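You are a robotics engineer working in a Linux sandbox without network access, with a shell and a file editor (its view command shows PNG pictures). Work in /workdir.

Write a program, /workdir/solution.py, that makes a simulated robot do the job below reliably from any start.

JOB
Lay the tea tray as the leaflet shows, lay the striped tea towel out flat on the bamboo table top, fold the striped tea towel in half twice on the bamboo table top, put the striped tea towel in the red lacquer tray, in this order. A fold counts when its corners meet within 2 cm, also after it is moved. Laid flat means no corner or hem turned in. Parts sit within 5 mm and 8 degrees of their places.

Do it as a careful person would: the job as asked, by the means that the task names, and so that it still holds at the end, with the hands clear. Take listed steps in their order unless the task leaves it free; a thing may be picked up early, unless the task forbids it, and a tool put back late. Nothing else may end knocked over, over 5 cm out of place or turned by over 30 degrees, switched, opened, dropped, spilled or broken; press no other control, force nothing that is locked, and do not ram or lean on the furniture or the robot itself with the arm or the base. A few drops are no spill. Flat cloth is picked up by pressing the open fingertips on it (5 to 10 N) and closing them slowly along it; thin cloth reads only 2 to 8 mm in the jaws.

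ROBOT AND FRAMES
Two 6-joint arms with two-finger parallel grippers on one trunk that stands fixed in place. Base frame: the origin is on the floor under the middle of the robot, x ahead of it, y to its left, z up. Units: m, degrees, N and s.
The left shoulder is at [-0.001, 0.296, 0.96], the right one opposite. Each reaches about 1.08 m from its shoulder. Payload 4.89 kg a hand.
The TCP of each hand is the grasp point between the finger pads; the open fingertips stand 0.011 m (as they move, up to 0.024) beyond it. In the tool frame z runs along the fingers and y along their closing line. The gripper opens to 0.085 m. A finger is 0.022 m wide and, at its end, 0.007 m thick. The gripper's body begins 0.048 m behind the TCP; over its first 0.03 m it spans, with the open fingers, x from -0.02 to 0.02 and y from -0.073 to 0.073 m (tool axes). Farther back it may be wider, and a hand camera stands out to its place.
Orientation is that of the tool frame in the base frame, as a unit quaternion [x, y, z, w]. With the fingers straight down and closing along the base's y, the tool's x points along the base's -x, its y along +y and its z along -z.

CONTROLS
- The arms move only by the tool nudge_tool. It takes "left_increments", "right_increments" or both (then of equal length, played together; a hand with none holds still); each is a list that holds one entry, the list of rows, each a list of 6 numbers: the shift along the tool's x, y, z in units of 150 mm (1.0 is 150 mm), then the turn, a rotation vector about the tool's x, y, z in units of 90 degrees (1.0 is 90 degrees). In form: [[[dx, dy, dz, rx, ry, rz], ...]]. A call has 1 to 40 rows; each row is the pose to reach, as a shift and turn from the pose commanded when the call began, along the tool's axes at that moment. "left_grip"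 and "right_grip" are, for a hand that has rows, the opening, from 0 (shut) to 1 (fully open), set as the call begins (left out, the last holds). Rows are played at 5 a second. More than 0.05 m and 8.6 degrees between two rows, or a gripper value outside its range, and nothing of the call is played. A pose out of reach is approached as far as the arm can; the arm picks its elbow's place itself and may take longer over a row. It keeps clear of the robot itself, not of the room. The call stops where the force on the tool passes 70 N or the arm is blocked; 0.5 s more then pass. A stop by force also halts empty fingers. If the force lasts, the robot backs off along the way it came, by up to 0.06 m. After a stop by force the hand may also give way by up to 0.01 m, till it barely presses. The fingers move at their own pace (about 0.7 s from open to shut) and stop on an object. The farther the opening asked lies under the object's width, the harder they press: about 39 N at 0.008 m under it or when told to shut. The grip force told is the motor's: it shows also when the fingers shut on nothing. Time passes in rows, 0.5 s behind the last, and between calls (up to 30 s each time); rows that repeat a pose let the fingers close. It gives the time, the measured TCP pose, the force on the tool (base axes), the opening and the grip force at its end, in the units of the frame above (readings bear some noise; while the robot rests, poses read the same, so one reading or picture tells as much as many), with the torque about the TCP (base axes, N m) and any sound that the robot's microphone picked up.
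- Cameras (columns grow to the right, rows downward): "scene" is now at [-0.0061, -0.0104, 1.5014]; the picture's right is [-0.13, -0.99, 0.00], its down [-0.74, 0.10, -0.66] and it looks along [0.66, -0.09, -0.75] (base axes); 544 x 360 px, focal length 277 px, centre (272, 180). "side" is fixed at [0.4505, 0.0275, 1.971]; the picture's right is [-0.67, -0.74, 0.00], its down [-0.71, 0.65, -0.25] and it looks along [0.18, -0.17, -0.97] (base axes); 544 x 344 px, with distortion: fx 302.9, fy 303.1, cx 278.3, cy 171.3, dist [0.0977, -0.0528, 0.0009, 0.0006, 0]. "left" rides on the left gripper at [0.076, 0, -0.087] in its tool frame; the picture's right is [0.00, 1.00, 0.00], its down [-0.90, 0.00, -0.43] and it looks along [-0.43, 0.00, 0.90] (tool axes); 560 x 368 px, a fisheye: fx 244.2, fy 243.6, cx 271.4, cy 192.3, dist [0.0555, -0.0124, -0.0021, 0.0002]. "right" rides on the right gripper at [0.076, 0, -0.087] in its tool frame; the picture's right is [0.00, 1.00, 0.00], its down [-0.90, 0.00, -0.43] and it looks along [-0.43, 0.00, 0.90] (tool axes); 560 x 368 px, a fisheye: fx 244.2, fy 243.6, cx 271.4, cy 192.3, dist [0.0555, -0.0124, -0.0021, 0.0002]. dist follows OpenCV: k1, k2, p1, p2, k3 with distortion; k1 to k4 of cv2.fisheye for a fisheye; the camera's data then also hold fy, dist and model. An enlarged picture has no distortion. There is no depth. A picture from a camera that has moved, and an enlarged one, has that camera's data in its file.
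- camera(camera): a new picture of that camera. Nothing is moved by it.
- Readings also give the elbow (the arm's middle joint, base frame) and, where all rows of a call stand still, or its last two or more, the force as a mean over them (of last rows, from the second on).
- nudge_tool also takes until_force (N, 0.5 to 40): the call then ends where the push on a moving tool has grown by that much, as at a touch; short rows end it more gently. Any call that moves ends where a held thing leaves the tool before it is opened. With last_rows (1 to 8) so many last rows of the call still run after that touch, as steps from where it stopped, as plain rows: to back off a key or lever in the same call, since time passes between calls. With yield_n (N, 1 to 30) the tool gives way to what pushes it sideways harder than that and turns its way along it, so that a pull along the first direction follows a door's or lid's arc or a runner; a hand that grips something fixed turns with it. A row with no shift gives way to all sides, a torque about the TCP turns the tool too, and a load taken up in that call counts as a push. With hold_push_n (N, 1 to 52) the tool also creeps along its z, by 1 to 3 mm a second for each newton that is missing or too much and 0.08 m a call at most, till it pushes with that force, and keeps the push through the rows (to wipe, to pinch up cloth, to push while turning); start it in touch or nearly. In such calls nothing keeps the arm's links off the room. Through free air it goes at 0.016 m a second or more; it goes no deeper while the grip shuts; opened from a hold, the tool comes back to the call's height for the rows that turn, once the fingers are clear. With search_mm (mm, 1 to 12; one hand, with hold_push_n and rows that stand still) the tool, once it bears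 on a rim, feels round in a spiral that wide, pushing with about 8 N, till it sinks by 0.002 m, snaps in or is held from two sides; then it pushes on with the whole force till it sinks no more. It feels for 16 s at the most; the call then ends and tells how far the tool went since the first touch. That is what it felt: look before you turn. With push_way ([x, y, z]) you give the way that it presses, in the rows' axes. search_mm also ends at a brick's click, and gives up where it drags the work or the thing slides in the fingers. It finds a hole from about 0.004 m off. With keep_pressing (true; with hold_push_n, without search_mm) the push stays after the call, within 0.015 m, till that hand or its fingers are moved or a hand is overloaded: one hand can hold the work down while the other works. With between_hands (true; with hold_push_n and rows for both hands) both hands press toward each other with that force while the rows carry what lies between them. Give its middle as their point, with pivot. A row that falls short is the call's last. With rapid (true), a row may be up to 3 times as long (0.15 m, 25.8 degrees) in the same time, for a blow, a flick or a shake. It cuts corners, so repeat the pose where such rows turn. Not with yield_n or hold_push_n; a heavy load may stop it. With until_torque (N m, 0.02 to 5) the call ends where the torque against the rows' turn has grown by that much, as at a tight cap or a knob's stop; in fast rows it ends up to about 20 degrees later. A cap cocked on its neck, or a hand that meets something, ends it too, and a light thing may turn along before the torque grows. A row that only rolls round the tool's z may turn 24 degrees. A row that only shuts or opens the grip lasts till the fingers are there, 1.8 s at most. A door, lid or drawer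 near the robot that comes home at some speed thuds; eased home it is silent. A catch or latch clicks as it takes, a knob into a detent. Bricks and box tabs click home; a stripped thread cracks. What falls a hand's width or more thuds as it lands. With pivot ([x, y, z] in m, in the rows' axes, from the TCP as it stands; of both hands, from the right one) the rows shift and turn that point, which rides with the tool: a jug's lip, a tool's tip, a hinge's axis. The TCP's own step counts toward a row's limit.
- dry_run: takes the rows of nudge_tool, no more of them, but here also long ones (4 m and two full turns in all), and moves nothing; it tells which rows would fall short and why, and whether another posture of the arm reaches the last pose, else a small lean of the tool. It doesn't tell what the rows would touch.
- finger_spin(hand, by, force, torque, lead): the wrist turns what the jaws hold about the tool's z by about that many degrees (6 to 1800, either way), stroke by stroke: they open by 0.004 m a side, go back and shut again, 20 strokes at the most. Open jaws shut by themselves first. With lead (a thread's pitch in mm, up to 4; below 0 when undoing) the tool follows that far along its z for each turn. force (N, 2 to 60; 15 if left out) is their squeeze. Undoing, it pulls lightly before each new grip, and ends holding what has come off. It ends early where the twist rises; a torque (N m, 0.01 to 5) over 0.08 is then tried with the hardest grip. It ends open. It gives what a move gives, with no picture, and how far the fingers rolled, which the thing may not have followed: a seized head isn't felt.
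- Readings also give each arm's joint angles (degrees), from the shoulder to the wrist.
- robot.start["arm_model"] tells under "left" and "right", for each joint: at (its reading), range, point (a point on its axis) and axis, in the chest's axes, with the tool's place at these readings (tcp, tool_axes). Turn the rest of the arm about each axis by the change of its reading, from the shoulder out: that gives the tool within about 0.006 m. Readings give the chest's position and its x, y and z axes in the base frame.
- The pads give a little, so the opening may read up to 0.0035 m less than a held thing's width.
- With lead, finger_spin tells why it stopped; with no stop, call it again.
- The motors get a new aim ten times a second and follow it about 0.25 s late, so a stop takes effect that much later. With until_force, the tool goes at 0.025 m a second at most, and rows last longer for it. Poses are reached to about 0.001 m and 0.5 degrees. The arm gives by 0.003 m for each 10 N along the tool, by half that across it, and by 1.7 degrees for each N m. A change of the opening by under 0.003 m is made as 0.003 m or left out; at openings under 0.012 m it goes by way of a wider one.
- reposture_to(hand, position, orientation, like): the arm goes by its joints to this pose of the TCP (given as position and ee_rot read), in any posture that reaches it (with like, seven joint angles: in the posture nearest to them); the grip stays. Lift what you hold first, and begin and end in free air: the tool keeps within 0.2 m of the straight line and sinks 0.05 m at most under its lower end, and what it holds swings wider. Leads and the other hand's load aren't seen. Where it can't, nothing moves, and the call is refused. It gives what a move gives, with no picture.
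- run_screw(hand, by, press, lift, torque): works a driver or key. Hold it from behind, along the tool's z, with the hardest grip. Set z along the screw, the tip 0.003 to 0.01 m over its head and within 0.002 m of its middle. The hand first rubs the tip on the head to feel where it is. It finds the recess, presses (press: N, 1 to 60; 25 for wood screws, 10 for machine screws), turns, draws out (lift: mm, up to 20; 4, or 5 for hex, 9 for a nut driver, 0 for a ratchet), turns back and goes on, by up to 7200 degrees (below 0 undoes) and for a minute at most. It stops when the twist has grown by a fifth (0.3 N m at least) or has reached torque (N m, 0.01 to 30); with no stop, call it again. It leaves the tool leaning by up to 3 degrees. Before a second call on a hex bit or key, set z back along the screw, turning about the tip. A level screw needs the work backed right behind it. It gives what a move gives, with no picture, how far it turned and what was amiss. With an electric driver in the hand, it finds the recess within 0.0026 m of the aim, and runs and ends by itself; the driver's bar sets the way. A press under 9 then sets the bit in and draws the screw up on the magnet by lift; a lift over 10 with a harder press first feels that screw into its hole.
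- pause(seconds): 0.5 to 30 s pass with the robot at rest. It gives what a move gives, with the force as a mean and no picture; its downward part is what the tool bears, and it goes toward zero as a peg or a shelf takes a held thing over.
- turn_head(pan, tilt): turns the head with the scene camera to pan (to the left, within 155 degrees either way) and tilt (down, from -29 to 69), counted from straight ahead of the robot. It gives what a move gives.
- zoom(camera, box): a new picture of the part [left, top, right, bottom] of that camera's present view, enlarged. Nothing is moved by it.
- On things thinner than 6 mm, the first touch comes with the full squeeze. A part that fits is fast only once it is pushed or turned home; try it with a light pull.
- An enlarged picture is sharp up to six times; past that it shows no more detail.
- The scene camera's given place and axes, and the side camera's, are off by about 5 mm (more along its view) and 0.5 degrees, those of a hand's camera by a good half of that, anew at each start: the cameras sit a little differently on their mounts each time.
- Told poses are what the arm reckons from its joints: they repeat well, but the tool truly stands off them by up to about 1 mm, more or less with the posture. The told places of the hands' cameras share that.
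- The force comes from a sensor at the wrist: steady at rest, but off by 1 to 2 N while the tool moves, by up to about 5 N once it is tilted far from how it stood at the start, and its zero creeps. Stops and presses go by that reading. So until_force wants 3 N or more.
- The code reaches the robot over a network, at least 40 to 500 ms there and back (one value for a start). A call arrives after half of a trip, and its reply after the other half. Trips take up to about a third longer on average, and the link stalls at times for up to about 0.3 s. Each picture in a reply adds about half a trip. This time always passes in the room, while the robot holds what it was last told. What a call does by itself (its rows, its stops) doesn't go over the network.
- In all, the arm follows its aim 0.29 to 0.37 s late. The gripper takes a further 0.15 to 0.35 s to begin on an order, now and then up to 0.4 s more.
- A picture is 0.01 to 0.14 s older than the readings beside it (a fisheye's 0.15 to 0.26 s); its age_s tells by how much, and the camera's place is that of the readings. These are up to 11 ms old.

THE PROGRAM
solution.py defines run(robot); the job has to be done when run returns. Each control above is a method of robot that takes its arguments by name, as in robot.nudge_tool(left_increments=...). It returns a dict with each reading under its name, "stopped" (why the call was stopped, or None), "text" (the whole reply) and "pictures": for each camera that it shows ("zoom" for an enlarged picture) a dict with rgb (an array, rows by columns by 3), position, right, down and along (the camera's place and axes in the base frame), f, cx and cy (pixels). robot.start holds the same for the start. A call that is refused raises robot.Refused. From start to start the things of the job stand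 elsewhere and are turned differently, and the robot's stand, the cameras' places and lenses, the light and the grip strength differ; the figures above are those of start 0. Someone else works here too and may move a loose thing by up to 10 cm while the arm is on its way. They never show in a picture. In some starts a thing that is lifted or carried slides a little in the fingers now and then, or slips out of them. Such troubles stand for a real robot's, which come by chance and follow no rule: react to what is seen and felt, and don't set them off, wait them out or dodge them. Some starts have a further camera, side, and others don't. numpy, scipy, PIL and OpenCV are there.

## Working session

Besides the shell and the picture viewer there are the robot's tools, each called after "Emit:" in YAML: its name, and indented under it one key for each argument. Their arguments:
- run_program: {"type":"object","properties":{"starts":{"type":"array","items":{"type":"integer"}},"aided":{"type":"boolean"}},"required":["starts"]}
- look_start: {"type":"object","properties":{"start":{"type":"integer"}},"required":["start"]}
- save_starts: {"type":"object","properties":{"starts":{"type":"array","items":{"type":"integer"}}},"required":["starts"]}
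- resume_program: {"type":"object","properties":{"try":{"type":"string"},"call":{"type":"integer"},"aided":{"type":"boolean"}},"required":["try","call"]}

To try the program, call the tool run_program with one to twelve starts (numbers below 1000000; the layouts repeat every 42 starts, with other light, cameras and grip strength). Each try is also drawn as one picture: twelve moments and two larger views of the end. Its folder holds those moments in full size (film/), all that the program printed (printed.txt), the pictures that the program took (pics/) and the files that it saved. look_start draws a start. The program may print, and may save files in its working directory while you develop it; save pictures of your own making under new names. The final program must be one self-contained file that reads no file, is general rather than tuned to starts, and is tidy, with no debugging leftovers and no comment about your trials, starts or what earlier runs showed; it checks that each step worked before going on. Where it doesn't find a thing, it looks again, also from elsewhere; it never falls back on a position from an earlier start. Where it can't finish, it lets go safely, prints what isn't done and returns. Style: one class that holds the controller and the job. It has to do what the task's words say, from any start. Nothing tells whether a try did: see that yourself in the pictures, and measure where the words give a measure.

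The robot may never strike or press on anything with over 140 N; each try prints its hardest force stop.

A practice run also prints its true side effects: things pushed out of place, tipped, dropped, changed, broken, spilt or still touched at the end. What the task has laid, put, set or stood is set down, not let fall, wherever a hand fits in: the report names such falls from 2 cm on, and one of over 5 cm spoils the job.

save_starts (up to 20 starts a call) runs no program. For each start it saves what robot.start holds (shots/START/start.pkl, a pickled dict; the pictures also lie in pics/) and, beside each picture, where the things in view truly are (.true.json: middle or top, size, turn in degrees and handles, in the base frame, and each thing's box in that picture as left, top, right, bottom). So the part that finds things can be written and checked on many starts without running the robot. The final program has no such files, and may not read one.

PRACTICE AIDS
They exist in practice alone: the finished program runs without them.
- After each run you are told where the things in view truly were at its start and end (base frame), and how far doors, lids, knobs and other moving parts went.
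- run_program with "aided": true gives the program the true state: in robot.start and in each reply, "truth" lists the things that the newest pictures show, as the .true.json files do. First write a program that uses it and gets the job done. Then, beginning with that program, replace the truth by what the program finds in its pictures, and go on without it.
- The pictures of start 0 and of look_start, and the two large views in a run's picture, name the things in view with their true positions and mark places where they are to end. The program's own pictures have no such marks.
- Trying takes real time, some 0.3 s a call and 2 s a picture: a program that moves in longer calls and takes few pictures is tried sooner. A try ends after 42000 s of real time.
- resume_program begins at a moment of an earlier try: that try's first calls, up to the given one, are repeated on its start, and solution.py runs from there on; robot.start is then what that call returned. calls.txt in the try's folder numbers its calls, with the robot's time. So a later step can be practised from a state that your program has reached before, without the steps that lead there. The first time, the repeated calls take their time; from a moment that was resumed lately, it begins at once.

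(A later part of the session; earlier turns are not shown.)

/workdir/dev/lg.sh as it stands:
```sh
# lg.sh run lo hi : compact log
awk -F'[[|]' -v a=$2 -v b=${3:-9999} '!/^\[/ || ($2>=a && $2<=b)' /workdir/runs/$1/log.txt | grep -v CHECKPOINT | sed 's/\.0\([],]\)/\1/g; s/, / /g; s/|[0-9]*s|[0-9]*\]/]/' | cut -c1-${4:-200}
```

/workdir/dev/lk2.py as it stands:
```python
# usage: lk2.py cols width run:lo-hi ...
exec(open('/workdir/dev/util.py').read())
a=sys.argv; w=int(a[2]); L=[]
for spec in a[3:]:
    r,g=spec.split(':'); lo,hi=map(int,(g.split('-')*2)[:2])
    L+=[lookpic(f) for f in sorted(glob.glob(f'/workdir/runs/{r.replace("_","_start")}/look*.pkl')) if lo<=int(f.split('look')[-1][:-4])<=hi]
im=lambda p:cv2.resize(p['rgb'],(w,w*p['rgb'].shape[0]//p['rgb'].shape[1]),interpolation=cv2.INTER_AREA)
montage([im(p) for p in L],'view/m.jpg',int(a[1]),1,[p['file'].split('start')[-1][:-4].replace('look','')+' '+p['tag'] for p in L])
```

Emit:
run_program:
  starts: [294,295,296,299,300,304,318,319,320,323,324,325]
  aided: true

```text
start 294: the program ran to its end; ended at 610 s after 267 calls; force stops 0; side effects: none; picture: runs/067_start294/film.png
truly, at the start (base frame, m): clay teapot middle [0.616, -0.486, 0.767], turned -85.0 degrees; teapot lid middle [0.533, -0.4, 0.754], turned -167.0 degrees; small tea cup middle [0.576, -0.161, 0.756], turned -163.0 degrees; small tea cup middle [0.538, -0.291, 0.756], turned 76.0 degrees; small tea cup middle [0.773, -0.27, 0.756], turned 49.0 degrees; striped tea towel middle [0.71, -0.042, 0.76], its own corners [[0.745, 0.074, 0.741], [0.672, -0.015, 0.742], [0.694, -0.168, 0.741], [0.753, 0.017, 0.758]], 23% lying open; bamboo table top top [0.834, -0.12, 0.74], turned -90.0 degrees; towel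 tray top [0.635, 0.181, 0.744], turned -89.0 degrees; red lacquer tray middle [0.635, 0.181, 0.749], turned -89.0 degrees
truly, at the end (base frame, m): clay teapot middle [0.784, -0.495, 0.785], turned -89.0 degrees; teapot lid middle [0.785, -0.494, 0.82], turned -165.0 degrees; small tea cup middle [0.749, -0.357, 0.774], turned -163.0 degrees; small tea cup middle [0.75, -0.421, 0.774], turned 76.0 degrees; small tea cup middle [0.809, -0.389, 0.774], turned 50.0 degrees; striped tea towel middle [0.632, 0.188, 0.748], its own corners [[0.698, 0.27, 0.745], [0.694, 0.273, 0.746], [0.706, 0.271, 0.747], [0.7, 0.272, 0.749]], 26% lying open; bamboo table top top [0.834, -0.12, 0.74], turned -90.0 degrees; towel tray top [0.635, 0.181, 0.744], turned -89.0 degrees; red lacquer tray middle [0.635, 0.181, 0.749], turned -89.0 degrees; tea tray middle [0.784, -0.435, 0.751], turned -90.0 degrees

start 295: the program ran to its end; ended at 940 s after 404 calls; force stops 0; side effects: none; picture: runs/067_start295/film.png
truly, at the start (base frame, m): clay teapot middle [0.612, -0.509, 0.767], turned -91.0 degrees; teapot lid middle [0.52, -0.518, 0.754], turned 174.0 degrees; small tea cup middle [0.673, -0.272, 0.756], turned -68.0 degrees; small tea cup middle [0.524, -0.298, 0.756], turned -47.0 degrees; small tea cup middle [0.536, -0.39, 0.756], turned 178.0 degrees; striped tea towel middle [0.709, -0.121, 0.761], its own corners [[0.694, -0.012, 0.741], [0.674, -0.132, 0.741], [0.745, -0.236, 0.741], [0.816, -0.028, 0.752]], 24% lying open; bamboo table top top [0.784, -0.12, 0.74], turned -90.0 degrees; towel tray top [0.742, 0.211, 0.744], turned -95.0 degrees; tea tray middle [0.734, -0.435, 0.751], turned -90.0 degrees; red lacquer tray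 middle [0.742, 0.211, 0.749], turned -95.0 degrees
truly, at the end (base frame, m): clay teapot middle [0.732, -0.495, 0.785], turned -89.0 degrees; teapot lid middle [0.733, -0.496, 0.82], turned 174.0 degrees; small tea cup middle [0.76, -0.388, 0.774], turned -69.0 degrees; small tea cup middle [0.701, -0.357, 0.774], turned -48.0 degrees; small tea cup middle [0.701, -0.419, 0.774], turned 178.0 degrees; striped tea towel middle [0.748, 0.209, 0.749], its own corners [[0.82, 0.293, 0.746], [0.811, 0.292, 0.745], [0.822, 0.288, 0.752], [0.822, 0.286, 0.75]], 26% lying open; bamboo table top top [0.784, -0.12, 0.74], turned -90.0 degrees; towel tray top [0.742, 0.211, 0.744], turned -95.0 degrees; red lacquer tray middle [0.742, 0.211, 0.749], turned -95.0 degrees; tea tray middle [0.734, -0.435, 0.751], turned -90.0 degrees

start 296: the program ran to its end; ended at 683 s after 292 calls; force stops 0; side effects: none; picture: runs/067_start296/film.png
truly, at the start (base frame, m): clay teapot middle [0.604, -0.493, 0.767], turned -87.0 degrees; teapot lid middle [0.5, -0.543, 0.754], turned -34.0 degrees; small tea cup middle [0.503, -0.316, 0.756], turned -95.0 degrees; small tea cup middle [0.572, -0.366, 0.756], turned -180.0 degrees; small tea cup middle [0.616, -0.247, 0.756], turned -159.0 degrees; striped tea towel middle [0.78, -0.132, 0.759], its own corners [[0.768, -0.011, 0.741], [0.74, -0.129, 0.742], [0.78, -0.25, 0.741], [0.836, -0.078, 0.76]], 22% lying open; bamboo table top top [0.784, -0.12, 0.74], turned -90.0 degrees; towel tray top [0.639, 0.199, 0.744], turned -103.0 degrees; red lacquer tray middle [0.639, 0.199, 0.749], turned -103.0 degrees; tea tray middle [0.734, -0.435, 0.751], turned -90.0 degrees
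truly, at the end (base frame, m): clay teapot middle [0.734, -0.494, 0.785], turned -90.0 degrees; teapot lid middle [0.735, -0.494, 0.82], turned -34.0 degrees; small tea cup middle [0.701, -0.419, 0.774], turned -94.0 degrees; small tea cup middle [0.76, -0.389, 0.774], turned -178.0 degrees; small tea cup middle [0.701, -0.355, 0.774], turned -160.0 degrees; striped tea towel middle [0.64, 0.202, 0.748], its own corners [[0.723, 0.269, 0.745], [0.718, 0.272, 0.751], [0.728, 0.267, 0.751], [0.724, 0.269, 0.752]], 26% lying open; bamboo table top top [0.784, -0.12, 0.74], turned -90.0 degrees; towel tray top [0.639, 0.199, 0.744], turned -103.0 degrees; red lacquer tray middle [0.639, 0.199, 0.749], turned -103.0 degrees; tea tray middle [0.734, -0.435, 0.751], turned -90.0 degrees

start 299: the program ran to its end; ended at 1005 s after 394 calls; force stops 0; side effects: none; picture: runs/067_start299/film.png
truly, at the start (base frame, m): clay teapot middle [0.679, -0.547, 0.767], turned 61.0 degrees; teapot lid middle [0.572, -0.613, 0.754], turned 145.0 degrees; small tea cup middle [0.552, -0.524, 0.756], turned 69.0 degrees; small tea cup middle [0.609, -0.358, 0.756], turned 66.0 degrees; small tea cup middle [0.712, -0.301, 0.756], turned 77.0 degrees; striped tea towel middle [0.787, -0.189, 0.76], its own corners [[0.755, -0.068, 0.741], [0.753, -0.191, 0.741], [0.815, -0.295, 0.741], [0.907, -0.181, 0.741]], 24% lying open; bamboo table top top [0.884, -0.22, 0.74], turned -90.0 degrees; towel tray top [0.781, 0.077, 0.744], turned -109.0 degrees; red lacquer tray middle [0.781, 0.077, 0.749], turned -109.0 degrees; tea tray middle [0.834, -0.535, 0.751], turned -90.0 degrees
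truly, at the end (base frame, m): clay teapot middle [0.835, -0.594, 0.785], turned -90.0 degrees; teapot lid middle [0.835, -0.593, 0.82], turned 145.0 degrees; small tea cup middle [0.801, -0.518, 0.774], turned 69.0 degrees; small tea cup middle [0.802, -0.455, 0.774], turned 66.0 degrees; small tea cup middle [0.86, -0.488, 0.774], turned 78.0 degrees; striped tea towel middle [0.79, 0.078, 0.749], its own corners [[0.88, 0.136, 0.749], [0.88, 0.138, 0.747], [0.88, 0.139, 0.746], [0.873, 0.14, 0.745]], 26% lying open; bamboo table top top [0.884, -0.22, 0.74], turned -90.0 degrees; towel tray top [0.781, 0.077, 0.744], turned -109.0 degrees; red lacquer tray middle [0.781, 0.077, 0.749], turned -109.0 degrees; tea tray middle [0.834, -0.535, 0.751], turned -90.0 degrees

start 300: the program ran to its end; ended at 1169 s after 499 calls; force stops 0; side effects: none; picture: runs/067_start300/film.png
truly, at the start (base frame, m): clay teapot middle [0.687, -0.609, 0.767], turned 62.0 degrees; teapot lid middle [0.559, -0.62, 0.754], turned -34.0 degrees; small tea cup middle [0.581, -0.49, 0.756], turned -111.0 degrees; small tea cup middle [0.666, -0.449, 0.756], turned 121.0 degrees; small tea cup middle [0.772, -0.358, 0.756], turned 86.0 degrees; striped tea towel middle [0.81, -0.229, 0.762], its own corners [[0.774, -0.117, 0.741], [0.774, -0.245, 0.741], [0.854, -0.331, 0.741], [0.926, -0.161, 0.751]], 25% lying open; bamboo table top top [0.884, -0.22, 0.74], turned -90.0 degrees; towel tray top [0.725, 0.075, 0.744], turned -86.0 degrees; red lacquer tray middle [0.725, 0.075, 0.749], turned -86.0 degrees
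truly, at the end (base frame, m): clay teapot middle [0.831, -0.594, 0.785], turned -89.0 degrees; teapot lid middle [0.831, -0.592, 0.82], turned -34.0 degrees; small tea cup middle [0.799, -0.455, 0.774], turned -111.0 degrees; small tea cup middle [0.799, -0.518, 0.774], turned 121.0 degrees; small tea cup middle [0.858, -0.486, 0.774], turned 86.0 degrees; striped tea towel middle [0.732, -0.243, 0.743], its own corners [[0.888, -0.377, 0.741], [0.561, -0.38, 0.741], [0.564, -0.09, 0.741], [0.89, -0.115, 0.741]], 90% lying open; bamboo table top top [0.884, -0.22, 0.74], turned -90.0 degrees; towel tray top [0.725, 0.075, 0.744], turned -86.0 degrees; red lacquer tray middle [0.725, 0.075, 0.749], turned -86.0 degrees; leaflet middle [1.034, -0.377, 0.873], turned -86.0 degrees

start 304: the program ran to its end; ended at 650 s after 259 calls; force stops 0; side effects: none; picture: runs/067_start304/film.png
truly, at the start (base frame, m): clay teapot middle [0.588, -0.505, 0.767], turned -95.0 degrees; teapot lid middle [0.584, -0.177, 0.754], turned 152.0 degrees; small tea cup middle [0.484, -0.36, 0.756], turned -58.0 degrees; small tea cup middle [0.478, -0.531, 0.756], turned -94.0 degrees; small tea cup middle [0.648, -0.265, 0.756], turned -70.0 degrees; striped tea towel middle [0.736, -0.092, 0.759], its own corners [[0.753, 0.025, 0.741], [0.695, -0.087, 0.741], [0.733, -0.199, 0.741], [0.859, -0.025, 0.741]], 26% lying open; bamboo table top top [0.784, -0.12, 0.74], turned -90.0 degrees; towel tray top [0.689, 0.199, 0.744], turned -96.0 degrees; red lacquer tray middle [0.689, 0.199, 0.749], turned -96.0 degrees; tea tray middle [0.734, -0.435, 0.751], turned -90.0 degrees
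truly, at the end (base frame, m): clay teapot middle [0.733, -0.494, 0.785], turned -91.0 degrees; teapot lid middle [0.733, -0.494, 0.82], turned 152.0 degrees; small tea cup middle [0.701, -0.419, 0.774], turned -58.0 degrees; small tea cup middle [0.701, -0.358, 0.774], turned -94.0 degrees; small tea cup middle [0.759, -0.387, 0.774], turned -70.0 degrees; striped tea towel middle [0.693, 0.204, 0.748], its own corners [[0.77, 0.277, 0.745], [0.77, 0.28, 0.746], [0.772, 0.281, 0.748], [0.767, 0.28, 0.75]], 26% lying open; bamboo table top top [0.784, -0.12, 0.74], turned -90.0 degrees; towel tray top [0.689, 0.199, 0.744], turned -96.0 degrees; red lacquer tray middle [0.689, 0.199, 0.749], turned -96.0 degrees; tea tray middle [0.734, -0.435, 0.751], turned -90.0 degrees

start 318: the program ran to its end; ended at 943 s after 416 calls; force stops 0; side effects: none; picture: runs/067_start318/film.png
truly, at the start (base frame, m): clay teapot middle [0.55, -0.48, 0.767], turned -93.0 degrees; teapot lid middle [0.537, -0.193, 0.754], turned 132.0 degrees; small tea cup middle [0.469, -0.513, 0.756], turned -104.0 degrees; small tea cup middle [0.427, -0.385, 0.756], turned 93.0 degrees; small tea cup middle [0.537, -0.365, 0.756], turned 121.0 degrees; striped tea towel middle [0.709, -0.127, 0.763], its own corners [[0.733, -0.017, 0.741], [0.678, -0.126, 0.741], [0.695, -0.247, 0.741], [0.827, -0.088, 0.77]], 24% lying open; towel tray top [0.529, 0.182, 0.744], turned -87.0 degrees; red lacquer tray middle [0.529, 0.182, 0.749], turned -87.0 degrees; tea tray middle [0.684, -0.435, 0.751], turned -90.0 degrees
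truly, at the end (base frame, m): clay teapot middle [0.682, -0.496, 0.785], turned -90.0 degrees; teapot lid middle [0.683, -0.497, 0.82], turned 134.0 degrees; small tea cup middle [0.65, -0.418, 0.774], turned -59.0 degrees; small tea cup middle [0.649, -0.355, 0.774], turned 94.0 degrees; small tea cup middle [0.709, -0.385, 0.774], turned 126.0 degrees; striped tea towel middle [0.533, 0.184, 0.749], its own corners [[0.589, 0.276, 0.76], [0.59, 0.274, 0.758], [0.6, 0.271, 0.755], [0.59, 0.271, 0.745]], 26% lying open; bamboo table top top [0.734, -0.12, 0.74], turned -90.0 degrees; towel tray top [0.529, 0.182, 0.744], turned -87.0 degrees; red lacquer tray middle [0.529, 0.182, 0.749], turned -87.0 degrees; tea tray middle [0.684, -0.435, 0.751], turned -90.0 degrees

start 319: the program ran to its end; ended at 667 s after 286 calls; force stops 0; side effects: none; picture: runs/067_start319/film.png
truly, at the start (base frame, m): clay teapot middle [0.596, -0.448, 0.767], turned -88.0 degrees; teapot lid middle [0.491, -0.518, 0.754], turned -165.0 degrees; small tea cup middle [0.504, -0.354, 0.756], turned 172.0 degrees; small tea cup middle [0.482, -0.188, 0.756], turned 104.0 degrees; small tea cup middle [0.697, -0.261, 0.756], turned 10.0 degrees; striped tea towel middle [0.764, -0.144, 0.761], its own corners [[0.746, -0.033, 0.741], [0.727, -0.151, 0.741], [0.804, -0.243, 0.741], [0.865, -0.068, 0.763]], 23% lying open; bamboo table top top [0.784, -0.12, 0.74], turned -90.0 degrees; towel tray top [0.656, 0.184, 0.744], turned -107.0 degrees; red lacquer tray middle [0.656, 0.184, 0.749], turned -107.0 degrees; tea tray middle [0.734, -0.435, 0.751], turned -90.0 degrees
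truly, at the end (base frame, m): clay teapot middle [0.735, -0.495, 0.785], turned -90.0 degrees; teapot lid middle [0.734, -0.494, 0.82], turned -165.0 degrees; small tea cup middle [0.701, -0.418, 0.774], turned 172.0 degrees; small tea cup middle [0.7, -0.355, 0.774], turned 104.0 degrees; small tea cup middle [0.76, -0.387, 0.774], turned 10.0 degrees; striped tea towel middle [0.662, 0.184, 0.748], its own corners [[0.75, 0.25, 0.749], [0.738, 0.251, 0.747], [0.749, 0.244, 0.762], [0.752, 0.246, 0.75]], 26% lying open; bamboo table top top [0.784, -0.12, 0.74], turned -90.0 degrees; towel tray top [0.656, 0.184, 0.744], turned -107.0 degrees; red lacquer tray middle [0.656, 0.184, 0.749], turned -107.0 degrees; tea tray middle [0.734, -0.435, 0.751], turned -90.0 degrees

start 320: the program ran to its end; ended at 640 s after 284 calls; force stops 0; side effects: none; picture: runs/067_start320/film.png
truly, at the start (base frame, m): clay teapot middle [0.673, -0.514, 0.767], turned -75.0 degrees; teapot lid middle [0.579, -0.516, 0.754], turned 167.0 degrees; small tea cup middle [0.566, -0.257, 0.756], turned 96.0 degrees; small tea cup middle [0.601, -0.359, 0.756], turned -93.0 degrees; small tea cup middle [0.725, -0.304, 0.756], turned -47.0 degrees; striped tea towel middle [0.773, -0.126, 0.758], its own corners [[0.792, -0.015, 0.741], [0.73, -0.116, 0.742], [0.764, -0.24, 0.741], [0.821, -0.072, 0.751]], 22% lying open; bamboo table top top [0.884, -0.17, 0.74], turned -90.0 degrees; towel tray top [0.723, 0.145, 0.744], turned -100.0 degrees; red lacquer tray middle [0.723, 0.145, 0.749], turned -100.0 degrees; tea tray middle [0.834, -0.485, 0.751], turned -90.0 degrees
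truly, at the end (base frame, m): clay teapot middle [0.835, -0.546, 0.785], turned -90.0 degrees; teapot lid middle [0.834, -0.547, 0.82], turned 168.0 degrees; small tea cup middle [0.8, -0.404, 0.774], turned 95.0 degrees; small tea cup middle [0.801, -0.468, 0.774], turned -92.0 degrees; small tea cup middle [0.859, -0.436, 0.774], turned -47.0 degrees; striped tea towel middle [0.724, 0.15, 0.747], its own corners [[0.808, 0.22, 0.745], [0.808, 0.222, 0.749], [0.808, 0.216, 0.75], [0.803, 0.219, 0.751]], 26% lying open; bamboo table top top [0.884, -0.17, 0.74], turned -90.0 degrees; towel tray top [0.723, 0.145, 0.744], turned -100.0 degrees; red lacquer tray middle [0.723, 0.145, 0.749], turned -100.0 degrees; tea tray middle [0.834, -0.485, 0.751], turned -90.0 degrees

start 323: the program ran to its end; ended at 1347 s after 519 calls; force stops 0; side effects: none; picture: runs/067_start323/film.png
truly, at the start (base frame, m): clay teapot middle [0.514, -0.483, 0.767], turned -85.0 degrees; teapot lid middle [0.456, -0.319, 0.754], turned -40.0 degrees; small tea cup middle [0.436, -0.59, 0.756], turned 88.0 degrees; small tea cup middle [0.421, -0.424, 0.756], turned 3.0 degrees; small tea cup middle [0.604, -0.316, 0.756], turned -97.0 degrees; striped tea towel middle [0.707, -0.174, 0.762], its own corners [[0.693, -0.051, 0.741], [0.672, -0.178, 0.741], [0.729, -0.284, 0.741], [0.824, -0.133, 0.761]], 26% lying open; bamboo table top top [0.734, -0.17, 0.74], turned -90.0 degrees; towel tray top [0.671, 0.155, 0.744], turned -96.0 degrees; red lacquer tray middle [0.671, 0.155, 0.749], turned -96.0 degrees; tea tray middle [0.684, -0.485, 0.751], turned -90.0 degrees
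truly, at the end (base frame, m): clay teapot middle [0.684, -0.545, 0.785], turned -90.0 degrees; teapot lid middle [0.682, -0.544, 0.82], turned -40.0 degrees; small tea cup middle [0.651, -0.467, 0.774], turned 134.0 degrees; small tea cup middle [0.65, -0.406, 0.774], turned 4.0 degrees; small tea cup middle [0.709, -0.436, 0.774], turned -97.0 degrees; striped tea towel middle [0.68, 0.153, 0.748], its own corners [[0.755, 0.236, 0.748], [0.753, 0.233, 0.753], [0.751, 0.228, 0.745], [0.752, 0.232, 0.746]], 26% lying open; bamboo table top top [0.734, -0.17, 0.74], turned -90.0 degrees; towel tray top [0.671, 0.155, 0.744], turned -96.0 degrees; red lacquer tray middle [0.671, 0.155, 0.749], turned -96.0 degrees; tea tray middle [0.684, -0.485, 0.751], turned -90.0 degrees

start 324: the program ran to its end; ended at 630 s after 288 calls; force stops 0; side effects: none; picture: runs/067_start324/film.png
truly, at the start (base frame, m): clay teapot middle [0.591, -0.499, 0.767], turned -91.0 degrees; teapot lid middle [0.506, -0.329, 0.754], turned -140.0 degrees; small tea cup middle [0.567, -0.203, 0.756], turned -98.0 degrees; small tea cup middle [0.667, -0.26, 0.756], turned -20.0 degrees; small tea cup middle [0.479, -0.495, 0.756], turned 4.0 degrees; striped tea towel middle [0.734, -0.082, 0.762], its own corners [[0.687, 0.036, 0.741], [0.693, -0.09, 0.741], [0.764, -0.177, 0.741], [0.78, -0.009, 0.759]], 21% lying open; bamboo table top top [0.784, -0.12, 0.74], turned -90.0 degrees; towel tray top [0.622, 0.188, 0.744], turned -72.0 degrees; red lacquer tray middle [0.622, 0.188, 0.749], turned -72.0 degrees
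truly, at the end (base frame, m): clay teapot middle [0.734, -0.496, 0.785], turned -90.0 degrees; teapot lid middle [0.734, -0.497, 0.82], turned -150.0 degrees; small tea cup middle [0.701, -0.358, 0.774], turned -97.0 degrees; small tea cup middle [0.761, -0.389, 0.774], turned -20.0 degrees; small tea cup middle [0.699, -0.421, 0.774], turned 49.0 degrees; striped tea towel middle [0.626, 0.192, 0.748], its own corners [[0.664, 0.293, 0.746], [0.659, 0.292, 0.746], [0.667, 0.295, 0.748], [0.661, 0.293, 0.75]], 26% lying open; bamboo table top top [0.784, -0.12, 0.74], turned -90.0 degrees; towel tray top [0.622, 0.188, 0.744], turned -72.0 degrees; red lacquer tray middle [0.622, 0.188, 0.749], turned -72.0 degrees; tea tray middle [0.734, -0.435, 0.751], turned -90.0 degrees

start 325: the program ran to its end; ended at 622 s after 269 calls; force stops 0; side effects: none; picture: runs/067_start325/film.png
truly, at the start (base frame, m): clay teapot middle [0.705, -0.525, 0.767], turned -81.0 degrees; teapot lid middle [0.597, -0.575, 0.754], turned -110.0 degrees; small tea cup middle [0.609, -0.47, 0.756], turned -90.0 degrees; small tea cup middle [0.588, -0.355, 0.756], turned 156.0 degrees; small tea cup middle [0.692, -0.287, 0.756], turned -22.0 degrees; striped tea towel middle [0.773, -0.124, 0.759], its own corners [[0.764, -0.008, 0.741], [0.745, -0.134, 0.741], [0.798, -0.23, 0.741], [0.893, -0.062, 0.749]], 24% lying open; bamboo table top top [0.884, -0.17, 0.74], turned -90.0 degrees; towel tray top [0.828, 0.135, 0.744], turned -105.0 degrees; red lacquer tray middle [0.828, 0.135, 0.749], turned -105.0 degrees; tea tray middle [0.834, -0.485, 0.751], turned -90.0 degrees
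truly, at the end (base frame, m): clay teapot middle [0.833, -0.544, 0.785], turned -90.0 degrees; teapot lid middle [0.834, -0.543, 0.82], turned -110.0 degrees; small tea cup middle [0.86, -0.436, 0.774], turned -90.0 degrees; small tea cup middle [0.801, -0.407, 0.774], turned 156.0 degrees; small tea cup middle [0.801, -0.469, 0.774], turned -22.0 degrees; striped tea towel middle [0.829, 0.138, 0.748], its own corners [[0.911, 0.208, 0.745], [0.904, 0.211, 0.751], [0.917, 0.202, 0.749], [0.912, 0.204, 0.754]], 26% lying open; bamboo table top top [0.884, -0.17, 0.74], turned -90.0 degrees; towel tray top [0.828, 0.135, 0.744], turned -105.0 degrees; red lacquer tray middle [0.828, 0.135, 0.749], turned -105.0 degrees; tea tray middle [0.834, -0.485, 0.751], turned -90.0 degrees
```

```bash
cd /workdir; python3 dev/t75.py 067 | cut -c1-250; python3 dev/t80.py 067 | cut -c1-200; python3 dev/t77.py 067
```

```text
067_294 own 0 z [3 1 1 1] gap 2 2 1 3 | h [-1 -6 4] [3 -5 1] | q10 [[0 2 0] [-6 2 4] [4 0 2] [3 -2 4]] | E12 [[-2 -2 0] [-6 2 1] [6 0 2] [0 0 4]] 
067_295 own 1 z [2 1 1 5] gap 1 4 4 1 | h [1 7 0] [1 5 1] | q19 [[-7 6 0] [-1 6 1] [2 -5 5] [5 -7 6]] | E14 [[-8 2 0] [1 3 1] [3 -4 5] [3 -2 7]] 
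067_296 own 0 z [6 8 1 1] gap 0 4 5 1 | h [4 -10 11] [2 -4 1] | q12 [[2 4 0] [-6 0 9] [4 -2 5] [1 -2 8]] | E11 [[0 0 0] [-5 3 6] [5 -2 6] [1 0 7]] 
067_299 own 3 z [5 1 1 1] gap 2 4 3 1 | h [3 5 0] [-2 4 0] | q13 [[-4 4 0] [2 2 3] [0 0 5] [4 -6 3]] | E9 [[-5 2 0] [2 1 1] [2 0 2] [2 -2 4]] 
067_304 own 0 z [6 1 1 1] gap 1 3 3 3 | h [1 -3 2] [0 -3 1] | q8 [[2 2 0] [-1 1 2] [1 1 3] [-1 -3 5]] | E7 [[0 -2 0] [0 0 1] [2 2 3] [-3 0 5]] 
067_318 own 3 z [3 14 1 1] gap 3 6 3 3 | h [13 5 16] [-1 5 0] | q15 [[1 2 0] [7 -3 10] [-6 2 13] [-1 0 11]] | E16 [[-2 -2 0] [8 -2 10] [-2 1 13] [-3 3 15]] 
067_319 own 1 z [1 1 3 15] gap 2 4 3 3 | h [3 6 0] [-1 7 7] | q23 [[-7 6 0] [-1 4 0] [4 -2 1] [4 -9 13]] | E20 [[-9 3 0] [3 2 2] [5 -2 3] [2 -4 15]] 
067_320 own 0 z [4 1 1 1] gap 1 3 5 3 | h [1 -3 2] [2 -2 0] | q9 [[2 3 0] [0 2 2] [0 -3 3] [-3 -3 5]] | E8 [[1 1 0] [1 3 4] [1 -3 5] [-4 0 6]] 
067_323 own 2 z [8 9 2 5] gap 3 4 5 1 | h [-2 1 2] [1 0 2] | q7 [[-2 -2 0] [-2 0 1] [2 4 3] [2 -2 5]] | E10 [[-2 -4 0] [-1 0 1] [2 4 3] [0 1 8]] 
067_324 own 0 z [1 1 1 1] gap 2 2 4 2 | h [-2 -5 1] [2 -5 0] | q7 [[0 0 0] [-4 2 1] [3 0 2] [0 -3 4]] | E9 [[1 0 0] [-4 -1 0] [4 2 2] [-2 0 4]] 
067_325 own 0 z [5 15 1 1] gap 1 3 5 2 | h [5 -11 16] [2 -5 0] | q16 [[-1 4 0] [-8 3 10] [5 -3 3] [4 -5 7]] | E16 [[0 2 0] [-7 5 6] [6 -4 4] [1 -2 9]] 
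067_294 208 own 0 shear +4 t0 [-8 25 -5] t1 [-4 17 21] span 127 ten 3.5 w 0.0023 0.0023 end [6 -3] FL-NL [6 0] NR-FR [1 2]
067_295 198 own 1 shear -7 t0 [-8 26 -4] t1 [-9 10 12] span 124 ten 4.2 w 0.0024 0.0032 end [9 -12] FL-NL [-7 2] NR-FR [-13 3]
067_295 344 own 1 shear -5 t0 [-7 24 -12] t1 [-8 13 15] span 126 ten 2.2 w 0.0032 0.0029 end [8 -12] FL-NL [-6 0] NR-FR [-3 2]
067_296 232 own 0 shear +9 t0 [-6 23 -7] t1 [-3 15 18] span 128 ten 4.2 w 0.0032 0.0025 end [4 -4] FL-NL [8 3] NR-FR [3 1]
067_299 334 own 3 shear -5 t0 [-10 18 -7] t1 [-6 15 17] span 129 ten 3.6 w 0.0031 0.0025 end [3 -6] FL-NL [-6 1] NR-FR [-4 7]
067_304 199 own 0 shear +5 t0 [-8 24 -10] t1 [-4 17 20] span 127 ten 4.8 w 0.0024 0.0024 end [0 -2] FL-NL [3 1] NR-FR [2 4]
067_318 357 own 3 shear -9 t0 [-6 25 -10] t1 [-1 18 21] span 127 ten 3.5 w 0.0026 0.0026 end [-8 2] FL-NL [-6 5] NR-FR [-5 2]
067_319 226 own 1 shear -4 t0 [-4 26 -18] t1 [-10 11 14] span 126 ten 2.1 w 0.0031 0.0067 end [8 -10] FL-NL [-6 2] NR-FR [0 7]
067_320 224 own 0 shear +1 t0 [-7 23 -8] t1 [-4 14 17] span 128 ten 3.6 w 0.0029 0.0026 end [-2 -6] FL-NL [2 1] NR-FR [3 0]
067_323 459 own 2 shear +5 t0 [-5 24 -10] t1 [0 19 23] span 127 ten 5.0 w 0.0028 0.0028 end [4 1] FL-NL [-1 -2] NR-FR [-1 6]
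067_324 228 own 0 shear +6 t0 [-8 25 -11] t1 [-5 18 22] span 127 ten 4.8 w 0.0023 0.0023 end [4 -2] FL-NL [4 -2] NR-FR [3 3]
067_325 209 own 0 shear +8 t0 [-3 21 -8] t1 [-2 14 15] span 128 ten 6.8 w 0.0044 0.0024 end [9 -8] FL-NL [7 1] NR-FR [1 2]
067_294 D02:358/424 O F <+4>
067_295 D02:327/401 O F <+7> p p D02:301/383 O F <+5>
067_296 D02:330/412 O F <+8> s s <+9>
067_299 D02:303/371 p D02:340/381 p D23:288/260 p D02:369/435 O F <+5>
067_300 D02:326/415 p D02:373/394 O F <+9> s <+9> p p D02:408/484 O F <+10> p p p p p D13:345/378 O
067_304 D02:324/422 O <+11> F <+5>
067_318 D02:365/420 p p p p D02:341/351 O F <+5> s <+9>
067_319 D02:342/430 O D02:407/461 O F <+4>
067_320 D02:341/414 O F <+2> s <+1>
067_323 D02:298/373 O F <+6> p p p D12:323/137 p p D13:327/331 O D01:294/326 O F <+5>
067_324 D02:322/366 O F <+6>
067_325 D02:360/430 O F <+8> s <+8>
```

```bash
cd /workdir; python3 dev/f5.py 067 | cut -c1-700
```

```text
294: TEA@102 D O F flat@163 h7 h6 h6 q10 q11 q12 q12 TEA@264 **END@265 1064s**
     
295: TEA@92 D O F flat@153 h13 h14 h16 q25/24 q24/23X [218: the fold came out uneven.] p p D O F flat@299 h7 h7 h7 q19/18 q17/16 q25/12 q14 TEA@401 **END@402 1840s**
     
296: TEA@107 D O F flat@168 s s flat@187 h15 h16 h16/12 q12 q11 q18/13 q11 TEA@289 **END@290 1177s**
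     
299: TEA@118 D p D p D p D O F flat@269 h6 h7 h7 h7 h8 q13 q10 q19/8 q9 TEA@391 **END@392 1840s**
     
300: TEA@125 D p D O F flat@216 s flat@227 h7 h9X [253: the fold came out uneven.] p p D O F flat@327 h6 h7 h16 h15 h10 h8 [393: the towel's end could not be taken at] p p p p p D O KeyError: 'time'
304: TEA@93 D O F flat@154 h4 h4 h4 q8 q8 q10 q7 TEA@256 **END@257 1102s**
     
318: TEA@161 D p p p p D O F flat@301 s flat@312 h21/14 h21/14 h21/14 q15 q13 q18/13 q16 TEA@413 **END@414 1819s**
     
319: TEA@88 D O D O F flat@181 h10 h12 h21/9 q23/19 q20/16 q24/13 q20/15 TEA@283 **END@284 1269s**
     
320: TEA@107 D O F flat@168 s flat@179 h4 h4 h4 q9 q9 q14 q8 TEA@281 **END@282 1138s**
     
323: TEA@92 D O F flat@156 h11 h12 h12 h12 h12 h13 [222: the towel's end could not be taken at] p p p D p p D O D O F flat@414 h3 h3 h5 q7 q7 q12 q10 TEA@516 **END@517 2824s**
     
324: TEA@112 D O F flat@173 h5 h5 h5 h5 q7 q7 q10 q9 TEA@285 **END@286 1081s**
     
325: TEA@92 D O F flat@153 s flat@164 h20/12 h20/12 h20/12 q16 q15 q20/16 q16 TEA@266 **END@267 1090s**
     
```

```bash
cd /workdir; sh dev/lg.sh 067_start323 156 224 260; echo; sh dev/lg.sh 067_start300 327 395 260
```

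```text
[156] TOWEL check0 [[26 616 1] [382 606 1] [376 315 9] [22 321 5]] 0.98 0.749 [0 0.0853]
[156] SHEET True ([351 290 357 298] 0.0025 [2 1 2 4]) area 0.994
[159]    push 8 [8.6 8.7]
[161] pinch {'left': [0.5867 -0.0472 0.7658 -90.5346 -0 -0] 'right': [0.5843 -0.3014 0.7658 89.4654 0 0]}  [0.0025 0.0028]
[163] TOWEL carry [[-57 620 38] [-57 612 36] [-41 321 41] [-55 324 37]] 0.07 0.955 [0.0025 0.0028]
[165] TOWEL carry [[41 621 1] [38 616 1] [39 320 1] [39 326 10]] 0.51 0.763 [0.0025 0.0028]
[167] TOWEL laid [[41 621 1] [38 616 1] [39 320 1] [39 326 10]] 0.51 0.763 [0.0025 0.0028]
[167]    tips [[200 597 10] [201 344 11]] [[-1.5 0.8 0.5] [-0.8 0.4 0.3]]
[172] TOWEL check1 [[41 621 1] [38 616 1] [39 320 1] [38 326 10]] 0.52 0.75 [0.0223 0.0853]
[172] SHEET True ([177 296 177 304] 0.0018 [3 1 1 5]) area 1.019
[176]    push 9 [7.9]
[178] STOP stopped in row 9 (left hand): the held thing left the tool; the commanded pose is now the measured one
[178] SHORT left [0.5532 -0.1293 0.7646 -79.4497 0.0149 -0.1614] [0.5523 -0.1276 0.7564 -79.4497 -0.4109 0.0434] [] [ 38.  48.  80. 128.  90. -42.]
[182] TOWEL check1 [[323 585 1] [318 588 1] [21 591 1] [28 594 10]] 0.49 0.757 [0.0853 0.0853]
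[182] SHEET True ([279 178 310 170] 0.0043 [1 1 7 8]) area 0.974
[186]    push 9 [8.3]
[192] TOWEL check1 [[279 568 1] [274 571 1] [-18 590 -6] [-14 592 5]] 0.49 0.75 [0.0853 0.0853]
[192] SHEET True ([269 176 304 174] 0.0161 [1 2 6 8]) area 0.946
[196]    push 9 [7.7]
[202] TOWEL check1 [[279 569 1] [274 572 1] [-19 596 -9] [-16 599 2]] 0.49 0.749 [0.0853 0.0853]
[202] SHEET True ([263 176 302 177] 0.0134 [1 2 5 12]) area 0.942
[206]    push 9 [9.7]
[212] TOWEL check1 [[277 572 1] [272 574 1] [-19 596 -13] [-18 599 -1]] 0.49 0.748 [0.0853 0.0853]
[212] SHEET True ([259 177 298 177] 0.0115 [3 2 6 13]) area 0.934
[216]    push 9 [9.3]
[222] TOWEL check1 [[277 571 1] [272 574 1] [-19 597 -12] [-17 600 0]] 0.49 0.747 [0.0853 0.0853]
[222] SHEET True ([259 177 299 178] 0.0126 [3 2 6 12]) area 0.937
Taking the towel anew: the towel's end could not be taken at the table's edge.
[222] put_towel_down [] -> None
[224] find_red_tray [] -> [[0.6705 0.1556] -6.009]

Taking the towel anew: the fold came out uneven.
[327] TOWEL check0 [[26 308 1] [375 328 11] [373 616 4] [18 603 1]] 0.98 0.751 [0 0.0853]
[327] SHEET True ([357 287 355 299] 0.0021 [5 2 1 3]) area 0.995
[330]    push 8 [7.7 9]
[332] pinch {'left': [0.7208 -0.103 0.7658 -88.4928 0 -0] 'right': [0.7274 -0.3562 0.7658 91.5072 -0 0]}  [0.0015 0.0028]
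[334] TOWEL carry [[-62 308 39] [-45 321 40] [-61 610 35] [-63 604 35]] 0.08 0.955 [0.0015 0.0028]
[336] TOWEL carry [[41 304 1] [38 309 1] [33 606 1] [35 601 3]] 0.5 0.762 [0.0015 0.0028]
[338] TOWEL laid [[41 304 1] [38 309 1] [33 606 1] [35 601 3]] 0.5 0.762 [0.0015 0.0028]
[338]    tips [[200 584 11] [199 331 10]] [[-1.2 0.1 1.1] [-2 0.1 -2.2]]
[343] TOWEL check1 [[41 304 1] [38 309 1] [32 606 1] [35 601 3]] 0.51 0.749 [0.0216 0.0853]
[343] SHEET True ([180 295 176 306] 0.0016 [8 1 1 4]) area 1.022
[347]    push 9 [9.5]
[349] STOP stopped in row 12 (left hand): the held thing left the tool; the commanded pose is now the measured one
[353] TOWEL check1 [[21 561 2] [25 563 1] [299 605 1] [294 601 3]] 0.47 0.761 [0.0853 0.0853]
[353] SHEET True ([285 166 288 173] 0.005 [1 3 1 6]) area 0.932
[357]    push 9 [9.9]
[363] TOWEL check1 [[-18 580 -1] [-7 580 -12] [276 580 1] [272 578 3]] 0.49 0.751 [0.0853 0.0853]
[363] SHEET True ([289 172 290 172] 0.017 [1 1 0 7]) area 0.952
[367]    push 9 [9.1]
[373] TOWEL check1 [[-13 585 -1] [-3 585 -12] [276 580 1] [271 577 3]] 0.49 0.752 [0.0853 0.0853]
[373] SHEET True ([287 172 285 175] 0.015 [6 1 1 6]) area 0.951
[377]    push 9 [9.5]
[383] TOWEL check1 [[-11 586 1] [-5 586 -7] [276 580 1] [271 577 3]] 0.49 0.753 [0.0853 0.0853]
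[383] SHEET True ([287 172 285 175] 0.0149 [6 1 1 6]) area 0.953
[387]    push 9 [9.6]
[393] TOWEL check1 [[-9 587 2] [-4 588 -4] [276 579 1] [271 577 3]] 0.49 0.754 [0.0853 0.0853]
[393] SHEET True ([288 172 284 176] 0.0148 [7 2 1 6]) area 0.953
Taking the towel anew: the towel's end could not be taken at the table's edge.
[393] put_towel_down [] -> None
[395] find_red_tray [] -> [[0.7218 0.0746] 4.3432]
Traceback (most recent call last):
  File "solution.py" line 1902 in run
    s.work(); s.log('END')
    ~~~~~~^^
  File "solution.py" line 1753 in work
    step()
    ~~~~^^
  File "solution.py" line 1735 in put_towel_away
    flat = self.spread_towel(lying)
  File "solution.py" line 1409 in spread_towel
    sheet = lies_as(view TOWEL 0.012 0.035)
  File "solution.py" line 1873 in lies_as
    if time.time()-S.t0>LIMIT and size.prod()>.1: raise KeyError('time')
                                                  ^^^^^^^^^^^^^^^^^^^^^^
KeyError: 'time'
```

```bash
cd /workdir; for r in 052 053 059 065 066 067; do echo "== $r: $(grep -h 'push 9' runs/${r}_start*/log.txt | wc -l) slides"; grep -A1 'push 9' runs/${r}_start*/log.txt | grep STOP | sed 's/runs.//; s/.log.txt//' | cut -c1-140; done; python3 dev/lk2.py 4 380 067_323:172-222 067_300:343-373
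```

```text
== 052: 0 slides
== 053: 24 slides
053_start43-[240|596s|1314] STOP stopped in row 11 (left hand): the held thing left the tool; the commanded pose is now the measured one
053_start43-[250|623s|1356] STOP stopped in row 11 (left hand): the held thing left the tool; the commanded pose is now the measured one
053_start44-[183|394s|735] STOP stopped in row 10 (left hand): the held thing left the tool; the commanded pose is now the measured one
053_start44-[222|484s|955] STOP stopped in row 11 (left hand): the held thing left the tool; the commanded pose is now the measured one
053_start44-[232|508s|1008] STOP stopped in row 12 (left hand): the held thing left the tool; the commanded pose is now the measured one
053_start46-[250|572s|1258] STOP stopped in row 11 (left hand): the held thing left the tool; the commanded pose is now the measured one
053_start46-[289|664s|1433] STOP stopped in row 12 (left hand): the held thing left the tool; the commanded pose is now the measured one
053_start46-[299|689s|1478] STOP stopped in row 12 (left hand): the held thing left the tool; the commanded pose is now the measured one
053_start56-[194|443s|850] STOP stopped in row 9 (left hand): the held thing left the tool; the commanded pose is now the measured one
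053_start60-[171|366s|704] STOP stopped in row 9 (left hand): the held thing left the tool; the commanded pose is now the measured one
053_start60-[210|454s|904] STOP stopped in row 11 (left hand): the held thing left the tool; the commanded pose is now the measured one
== 059: 58 slides
059_start110-[633|1681s|4242] STOP stopped in row 10 (left hand): the held thing left the tool; the commanded pose is now the measured one
059_start110-[767|2045s|5359] STOP stopped in row 11 (left hand): the held thing left the tool; the commanded pose is now the measured one
059_start136-[183|416s|859] STOP stopped in row 9 (left hand): the held thing left the tool; the commanded pose is now the measured one
059_start136-[222|512s|1031] STOP stopped in row 12 (left hand): the held thing left the tool; the commanded pose is now the measured one
059_start136-[616|1505s|4216] STOP stopped in row 12 (left hand): the held thing left the tool; the commanded pose is now the measured one
059_start136-[725|1777s|5146] STOP stopped in row 9 (left hand): the held thing left the tool; the commanded pose is now the measured one
059_start145-[171|386s|775] STOP stopped in row 11 (left hand): the held thing left the tool; the commanded pose is now the measured one
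059_start145-[210|480s|955] STOP stopped in row 12 (left hand): the held thing left the tool; the commanded pose is now the measured one
059_start179-[434|1001s|2075] STOP stopped in row 10 (left hand): the held thing left the tool; the commanded pose is now the measured one
059_start188-[255|628s|1247] STOP stopped in row 10 (left hand): the held thing left the tool; the commanded pose is now the measured one
059_start61-[171|366s|806] STOP stopped in row 9 (left hand): the held thing left the tool; the commanded pose is now the measured one
059_start61-[210|456s|973] STOP stopped in row 11 (left hand): the held thing left the tool; the commanded pose is now the measured one
059_start84-[452|1217s|3083] STOP stopped in row 10 (left hand): the held thing left the tool; the commanded pose is now the measured one
059_start84-[511|1372s|3438] STOP stopped in row 12 (left hand): the held thing left the tool; the commanded pose is now the measured one
059_start84-[521|1400s|3510] STOP stopped in row 12 (left hand): the held thing left the tool; the commanded pose is now the measured one
059_start85-[287|718s|1731] STOP stopped in row 10 (left hand): the held thing left the tool; the commanded pose is now the measured one
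059_start85-[326|816s|1924] STOP stopped in row 12 (left hand): the held thing left the tool; the commanded pose is now the measured one
059_start85-[336|842s|1977] STOP stopped in row 12 (left hand): the held thing left the tool; the commanded pose is now the measured one
059_start85-[538|1371s|3665] STOP stopped in row 10 (left hand): the held thing left the tool; the commanded pose is now the measured one
059_start85-[587|1494s|3984] STOP stopped in row 12 (left hand): the held thing left the tool; the commanded pose is now the measured one
== 065: 61 slides
065_start107-[210|474s|921] STOP stopped in row 12 (left hand): the held thing left the tool; the commanded pose is now the measured one
065_start107-[220|498s|966] STOP stopped in row 12 (left hand): the held thing left the tool; the commanded pose is now the measured one
065_start107-[596|1413s|3363] STOP stopped in row 10 (left hand): the held thing left the tool; the commanded pose is now the measured one
065_start107-[635|1505s|3539] STOP stopped in row 11 (left hand): the held thing left the tool; the commanded pose is now the measured one
065_start111-[197|440s|796] STOP stopped in row 10 (left hand): the held thing left the tool; the commanded pose is now the measured one
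065_start111-[236|534s|985] STOP stopped in row 11 (left hand): the held thing left the tool; the commanded pose is now the measured one
065_start111-[246|559s|1033] STOP stopped in row 12 (left hand): the held thing left the tool; the commanded pose is now the measured one
065_start112-[197|476s|855] STOP stopped in row 9 (left hand): the held thing left the tool; the commanded pose is now the measured one
065_start112-[236|574s|1064] STOP stopped in row 10 (left hand): the held thing left the tool; the commanded pose is now the measured one
065_start112-[246|600s|1115] STOP stopped in row 11 (left hand): the held thing left the tool; the commanded pose is now the measured one
065_start86-[370|968s|2416] STOP stopped in row 10 (left hand): the held thing left the tool; the commanded pose is now the measured one
065_start86-[409|1066s|2608] STOP stopped in row 12 (left hand): the held thing left the tool; the commanded pose is now the measured one
065_start86-[419|1092s|2655] STOP stopped in row 12 (left hand): the held thing left the tool; the commanded pose is now the measured one
065_start86-[614|1600s|3829] STOP stopped in row 9 (left hand): the held thing left the tool; the commanded pose is now the measured one
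065_start86-[653|1699s|4024] STOP stopped in row 12 (left hand): the held thing left the tool; the commanded pose is now the measured one
065_start86-[663|1725s|4066] STOP stopped in row 12 (left hand): the held thing left the tool; the commanded pose is now the measured one
065_start88-[210|589s|1142] STOP stopped in row 10 (left hand): the held thing left the tool; the commanded pose is now the measured one
065_start88-[249|700s|1365] STOP stopped in row 11 (left hand): the held thing left the tool; the commanded pose is now the measured one
065_start91-[252|582s|1219] STOP stopped in row 12 (left hand): the held thing left the tool; the commanded pose is now the measured one
065_start91-[291|676s|1414] STOP stopped in row 12 (left hand): the held thing left the tool; the commanded pose is now the measured one
065_start91-[301|701s|1468] STOP stopped in row 12 (left hand): the held thing left the tool; the commanded pose is now the measured one
065_start93-[257|635s|1423] STOP stopped in row 11 (left hand): the held thing left the tool; the commanded pose is now the measured one
065_start93-[296|732s|1644] STOP stopped in row 12 (left hand): the held thing left the tool; the commanded pose is now the measured one
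065_start93-[306|757s|1695] STOP stopped in row 11 (left hand): the held thing left the tool; the commanded pose is now the measured one
065_start95-[254|610s|1319] STOP stopped in row 8 (left hand): the held thing left the tool; the commanded pose is now the measured one
065_start95-[293|706s|1532] STOP stopped in row 11 (left hand): the held thing left the tool; the commanded pose is now the measured one
065_start96-[171|391s|736] STOP stopped in row 9 (left hand): the held thing left the tool; the commanded pose is now the measured one
065_start96-[210|487s|947] STOP stopped in row 12 (left hand): the held thing left the tool; the commanded pose is now the measured one
065_start96-[220|513s|1005] STOP stopped in row 12 (left hand): the held thing left the tool; the commanded pose is now the measured one
== 066: 44 slides
066_start258-[249|629s|1022] STOP stopped in row 12 (left hand): the held thing left the tool; the commanded pose is now the measured one
066_start260-[231|512s|951] STOP stopped in row 10 (left hand): the held thing left the tool; the commanded pose is now the measured one
066_start260-[270|602s|1118] STOP stopped in row 12 (left hand): the held thing left the tool; the commanded pose is now the measured one
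066_start260-[280|626s|1165] STOP stopped in row 12 (left hand): the held thing left the tool; the commanded pose is now the measured one
066_start266-[360|890s|1719] STOP stopped in row 10 (left hand): the held thing left the tool; the commanded pose is now the measured one
066_start266-[399|987s|1913] STOP stopped in row 12 (left hand): the held thing left the tool; the commanded pose is now the measured one
066_start266-[409|1013s|1970] STOP stopped in row 12 (left hand): the held thing left the tool; the commanded pose is now the measured one
066_start269-[321|743s|1612] STOP stopped in row 12 (left hand): the held thing left the tool; the commanded pose is now the measured one
066_start269-[360|835s|1796] STOP stopped in row 12 (left hand): the held thing left the tool; the commanded pose is now the measured one
066_start269-[370|859s|1846] STOP stopped in row 12 (left hand): the held thing left the tool; the commanded pose is now the measured one
066_start272-[171|365s|678] STOP stopped in row 9 (left hand): the held thing left the tool; the commanded pose is now the measured one
066_start272-[210|456s|856] STOP stopped in row 11 (left hand): the held thing left the tool; the commanded pose is now the measured one
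066_start273-[186|449s|796] STOP stopped in row 10 (left hand): the held thing left the tool; the commanded pose is now the measured one
066_start273-[196|473s|833] STOP stopped in row 9 (left hand): the held thing left the tool; the commanded pose is now the measured one
== 067: 61 slides
067_start294-[185|420s|706] STOP stopped in row 9 (left hand): the held thing left the tool; the commanded pose is now the measured one
067_start294-[224|516s|884] STOP stopped in row 11 (left hand): the held thing left the tool; the commanded pose is now the measured one
067_start295-[214|482s|832] STOP stopped in row 12 (left hand): the held thing left the tool; the commanded pose is now the measured one
067_start295-[321|748s|1458] STOP stopped in row 9 (left hand): the held thing left the tool; the commanded pose is now the measured one
067_start295-[370|868s|1699] STOP stopped in row 10 (left hand): the held thing left the tool; the commanded pose is now the measured one
067_start296-[209|486s|810] STOP stopped in row 9 (left hand): the held thing left the tool; the commanded pose is now the measured one
067_start296-[248|583s|990] STOP stopped in row 11 (left hand): the held thing left the tool; the commanded pose is now the measured one
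067_start296-[258|609s|1038] STOP stopped in row 11 (left hand): the held thing left the tool; the commanded pose is now the measured one
067_start299-[291|745s|1377] STOP stopped in row 12 (left hand): the held thing left the tool; the commanded pose is now the measured one
067_start299-[301|772s|1409] STOP stopped in row 10 (left hand): the held thing left the tool; the commanded pose is now the measured one
067_start299-[350|900s|1623] STOP stopped in row 12 (left hand): the held thing left the tool; the commanded pose is now the measured one
067_start300-[250|559s|1035] STOP stopped in row 3 (left hand): the held thing left the tool; the commanded pose is now the measured one
067_start300-[349|806s|1623] STOP stopped in row 12 (left hand): the held thing left the tool; the commanded pose is now the measured one
067_start304-[176|441s|703] STOP stopped in row 9 (left hand): the held thing left the tool; the commanded pose is now the measured one
067_start304-[215|544s|904] STOP stopped in row 12 (left hand): the held thing left the tool; the commanded pose is now the measured one
067_start304-[225|571s|954] STOP stopped in row 11 (left hand): the held thing left the tool; the commanded pose is now the measured one
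067_start318-[373|850s|1641] STOP stopped in row 11 (left hand): the held thing left the tool; the commanded pose is now the measured one
067_start319-[242|569s|1094] STOP stopped in row 11 (left hand): the held thing left the tool; the commanded pose is now the measured one
067_start319-[252|594s|1131] STOP stopped in row 10 (left hand): the held thing left the tool; the commanded pose is now the measured one
067_start320-[201|450s|762] STOP stopped in row 10 (left hand): the held thing left the tool; the commanded pose is now the measured one
067_start320-[240|545s|954] STOP stopped in row 12 (left hand): the held thing left the tool; the commanded pose is now the measured one
067_start320-[250|570s|998] STOP stopped in row 12 (left hand): the held thing left the tool; the commanded pose is now the measured one
067_start323-[178|443s|767] STOP stopped in row 9 (left hand): the held thing left the tool; the commanded pose is now the measured one
067_start323-[436|1140s|2453] STOP stopped in row 11 (left hand): the held thing left the tool; the commanded pose is now the measured one
067_start323-[475|1242s|2656] STOP stopped in row 11 (left hand): the held thing left the tool; the commanded pose is now the measured one
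067_start324-[195|422s|706] STOP stopped in row 9 (left hand): the held thing left the tool; the commanded pose is now the measured one
067_start324-[244|537s|899] STOP stopped in row 10 (left hand): the held thing left the tool; the commanded pose is now the measured one
067_start325-[186|426s|717] STOP stopped in row 10 (left hand): the held thing left the tool; the commanded pose is now the measured one
067_start325-[225|523s|922] STOP stopped in row 12 (left hand): the held thing left the tool; the commanded pose is now the measured one
067_start325-[235|549s|965] STOP stopped in row 12 (left hand): the held thing left the tool; the commanded pose is now the measured one
```

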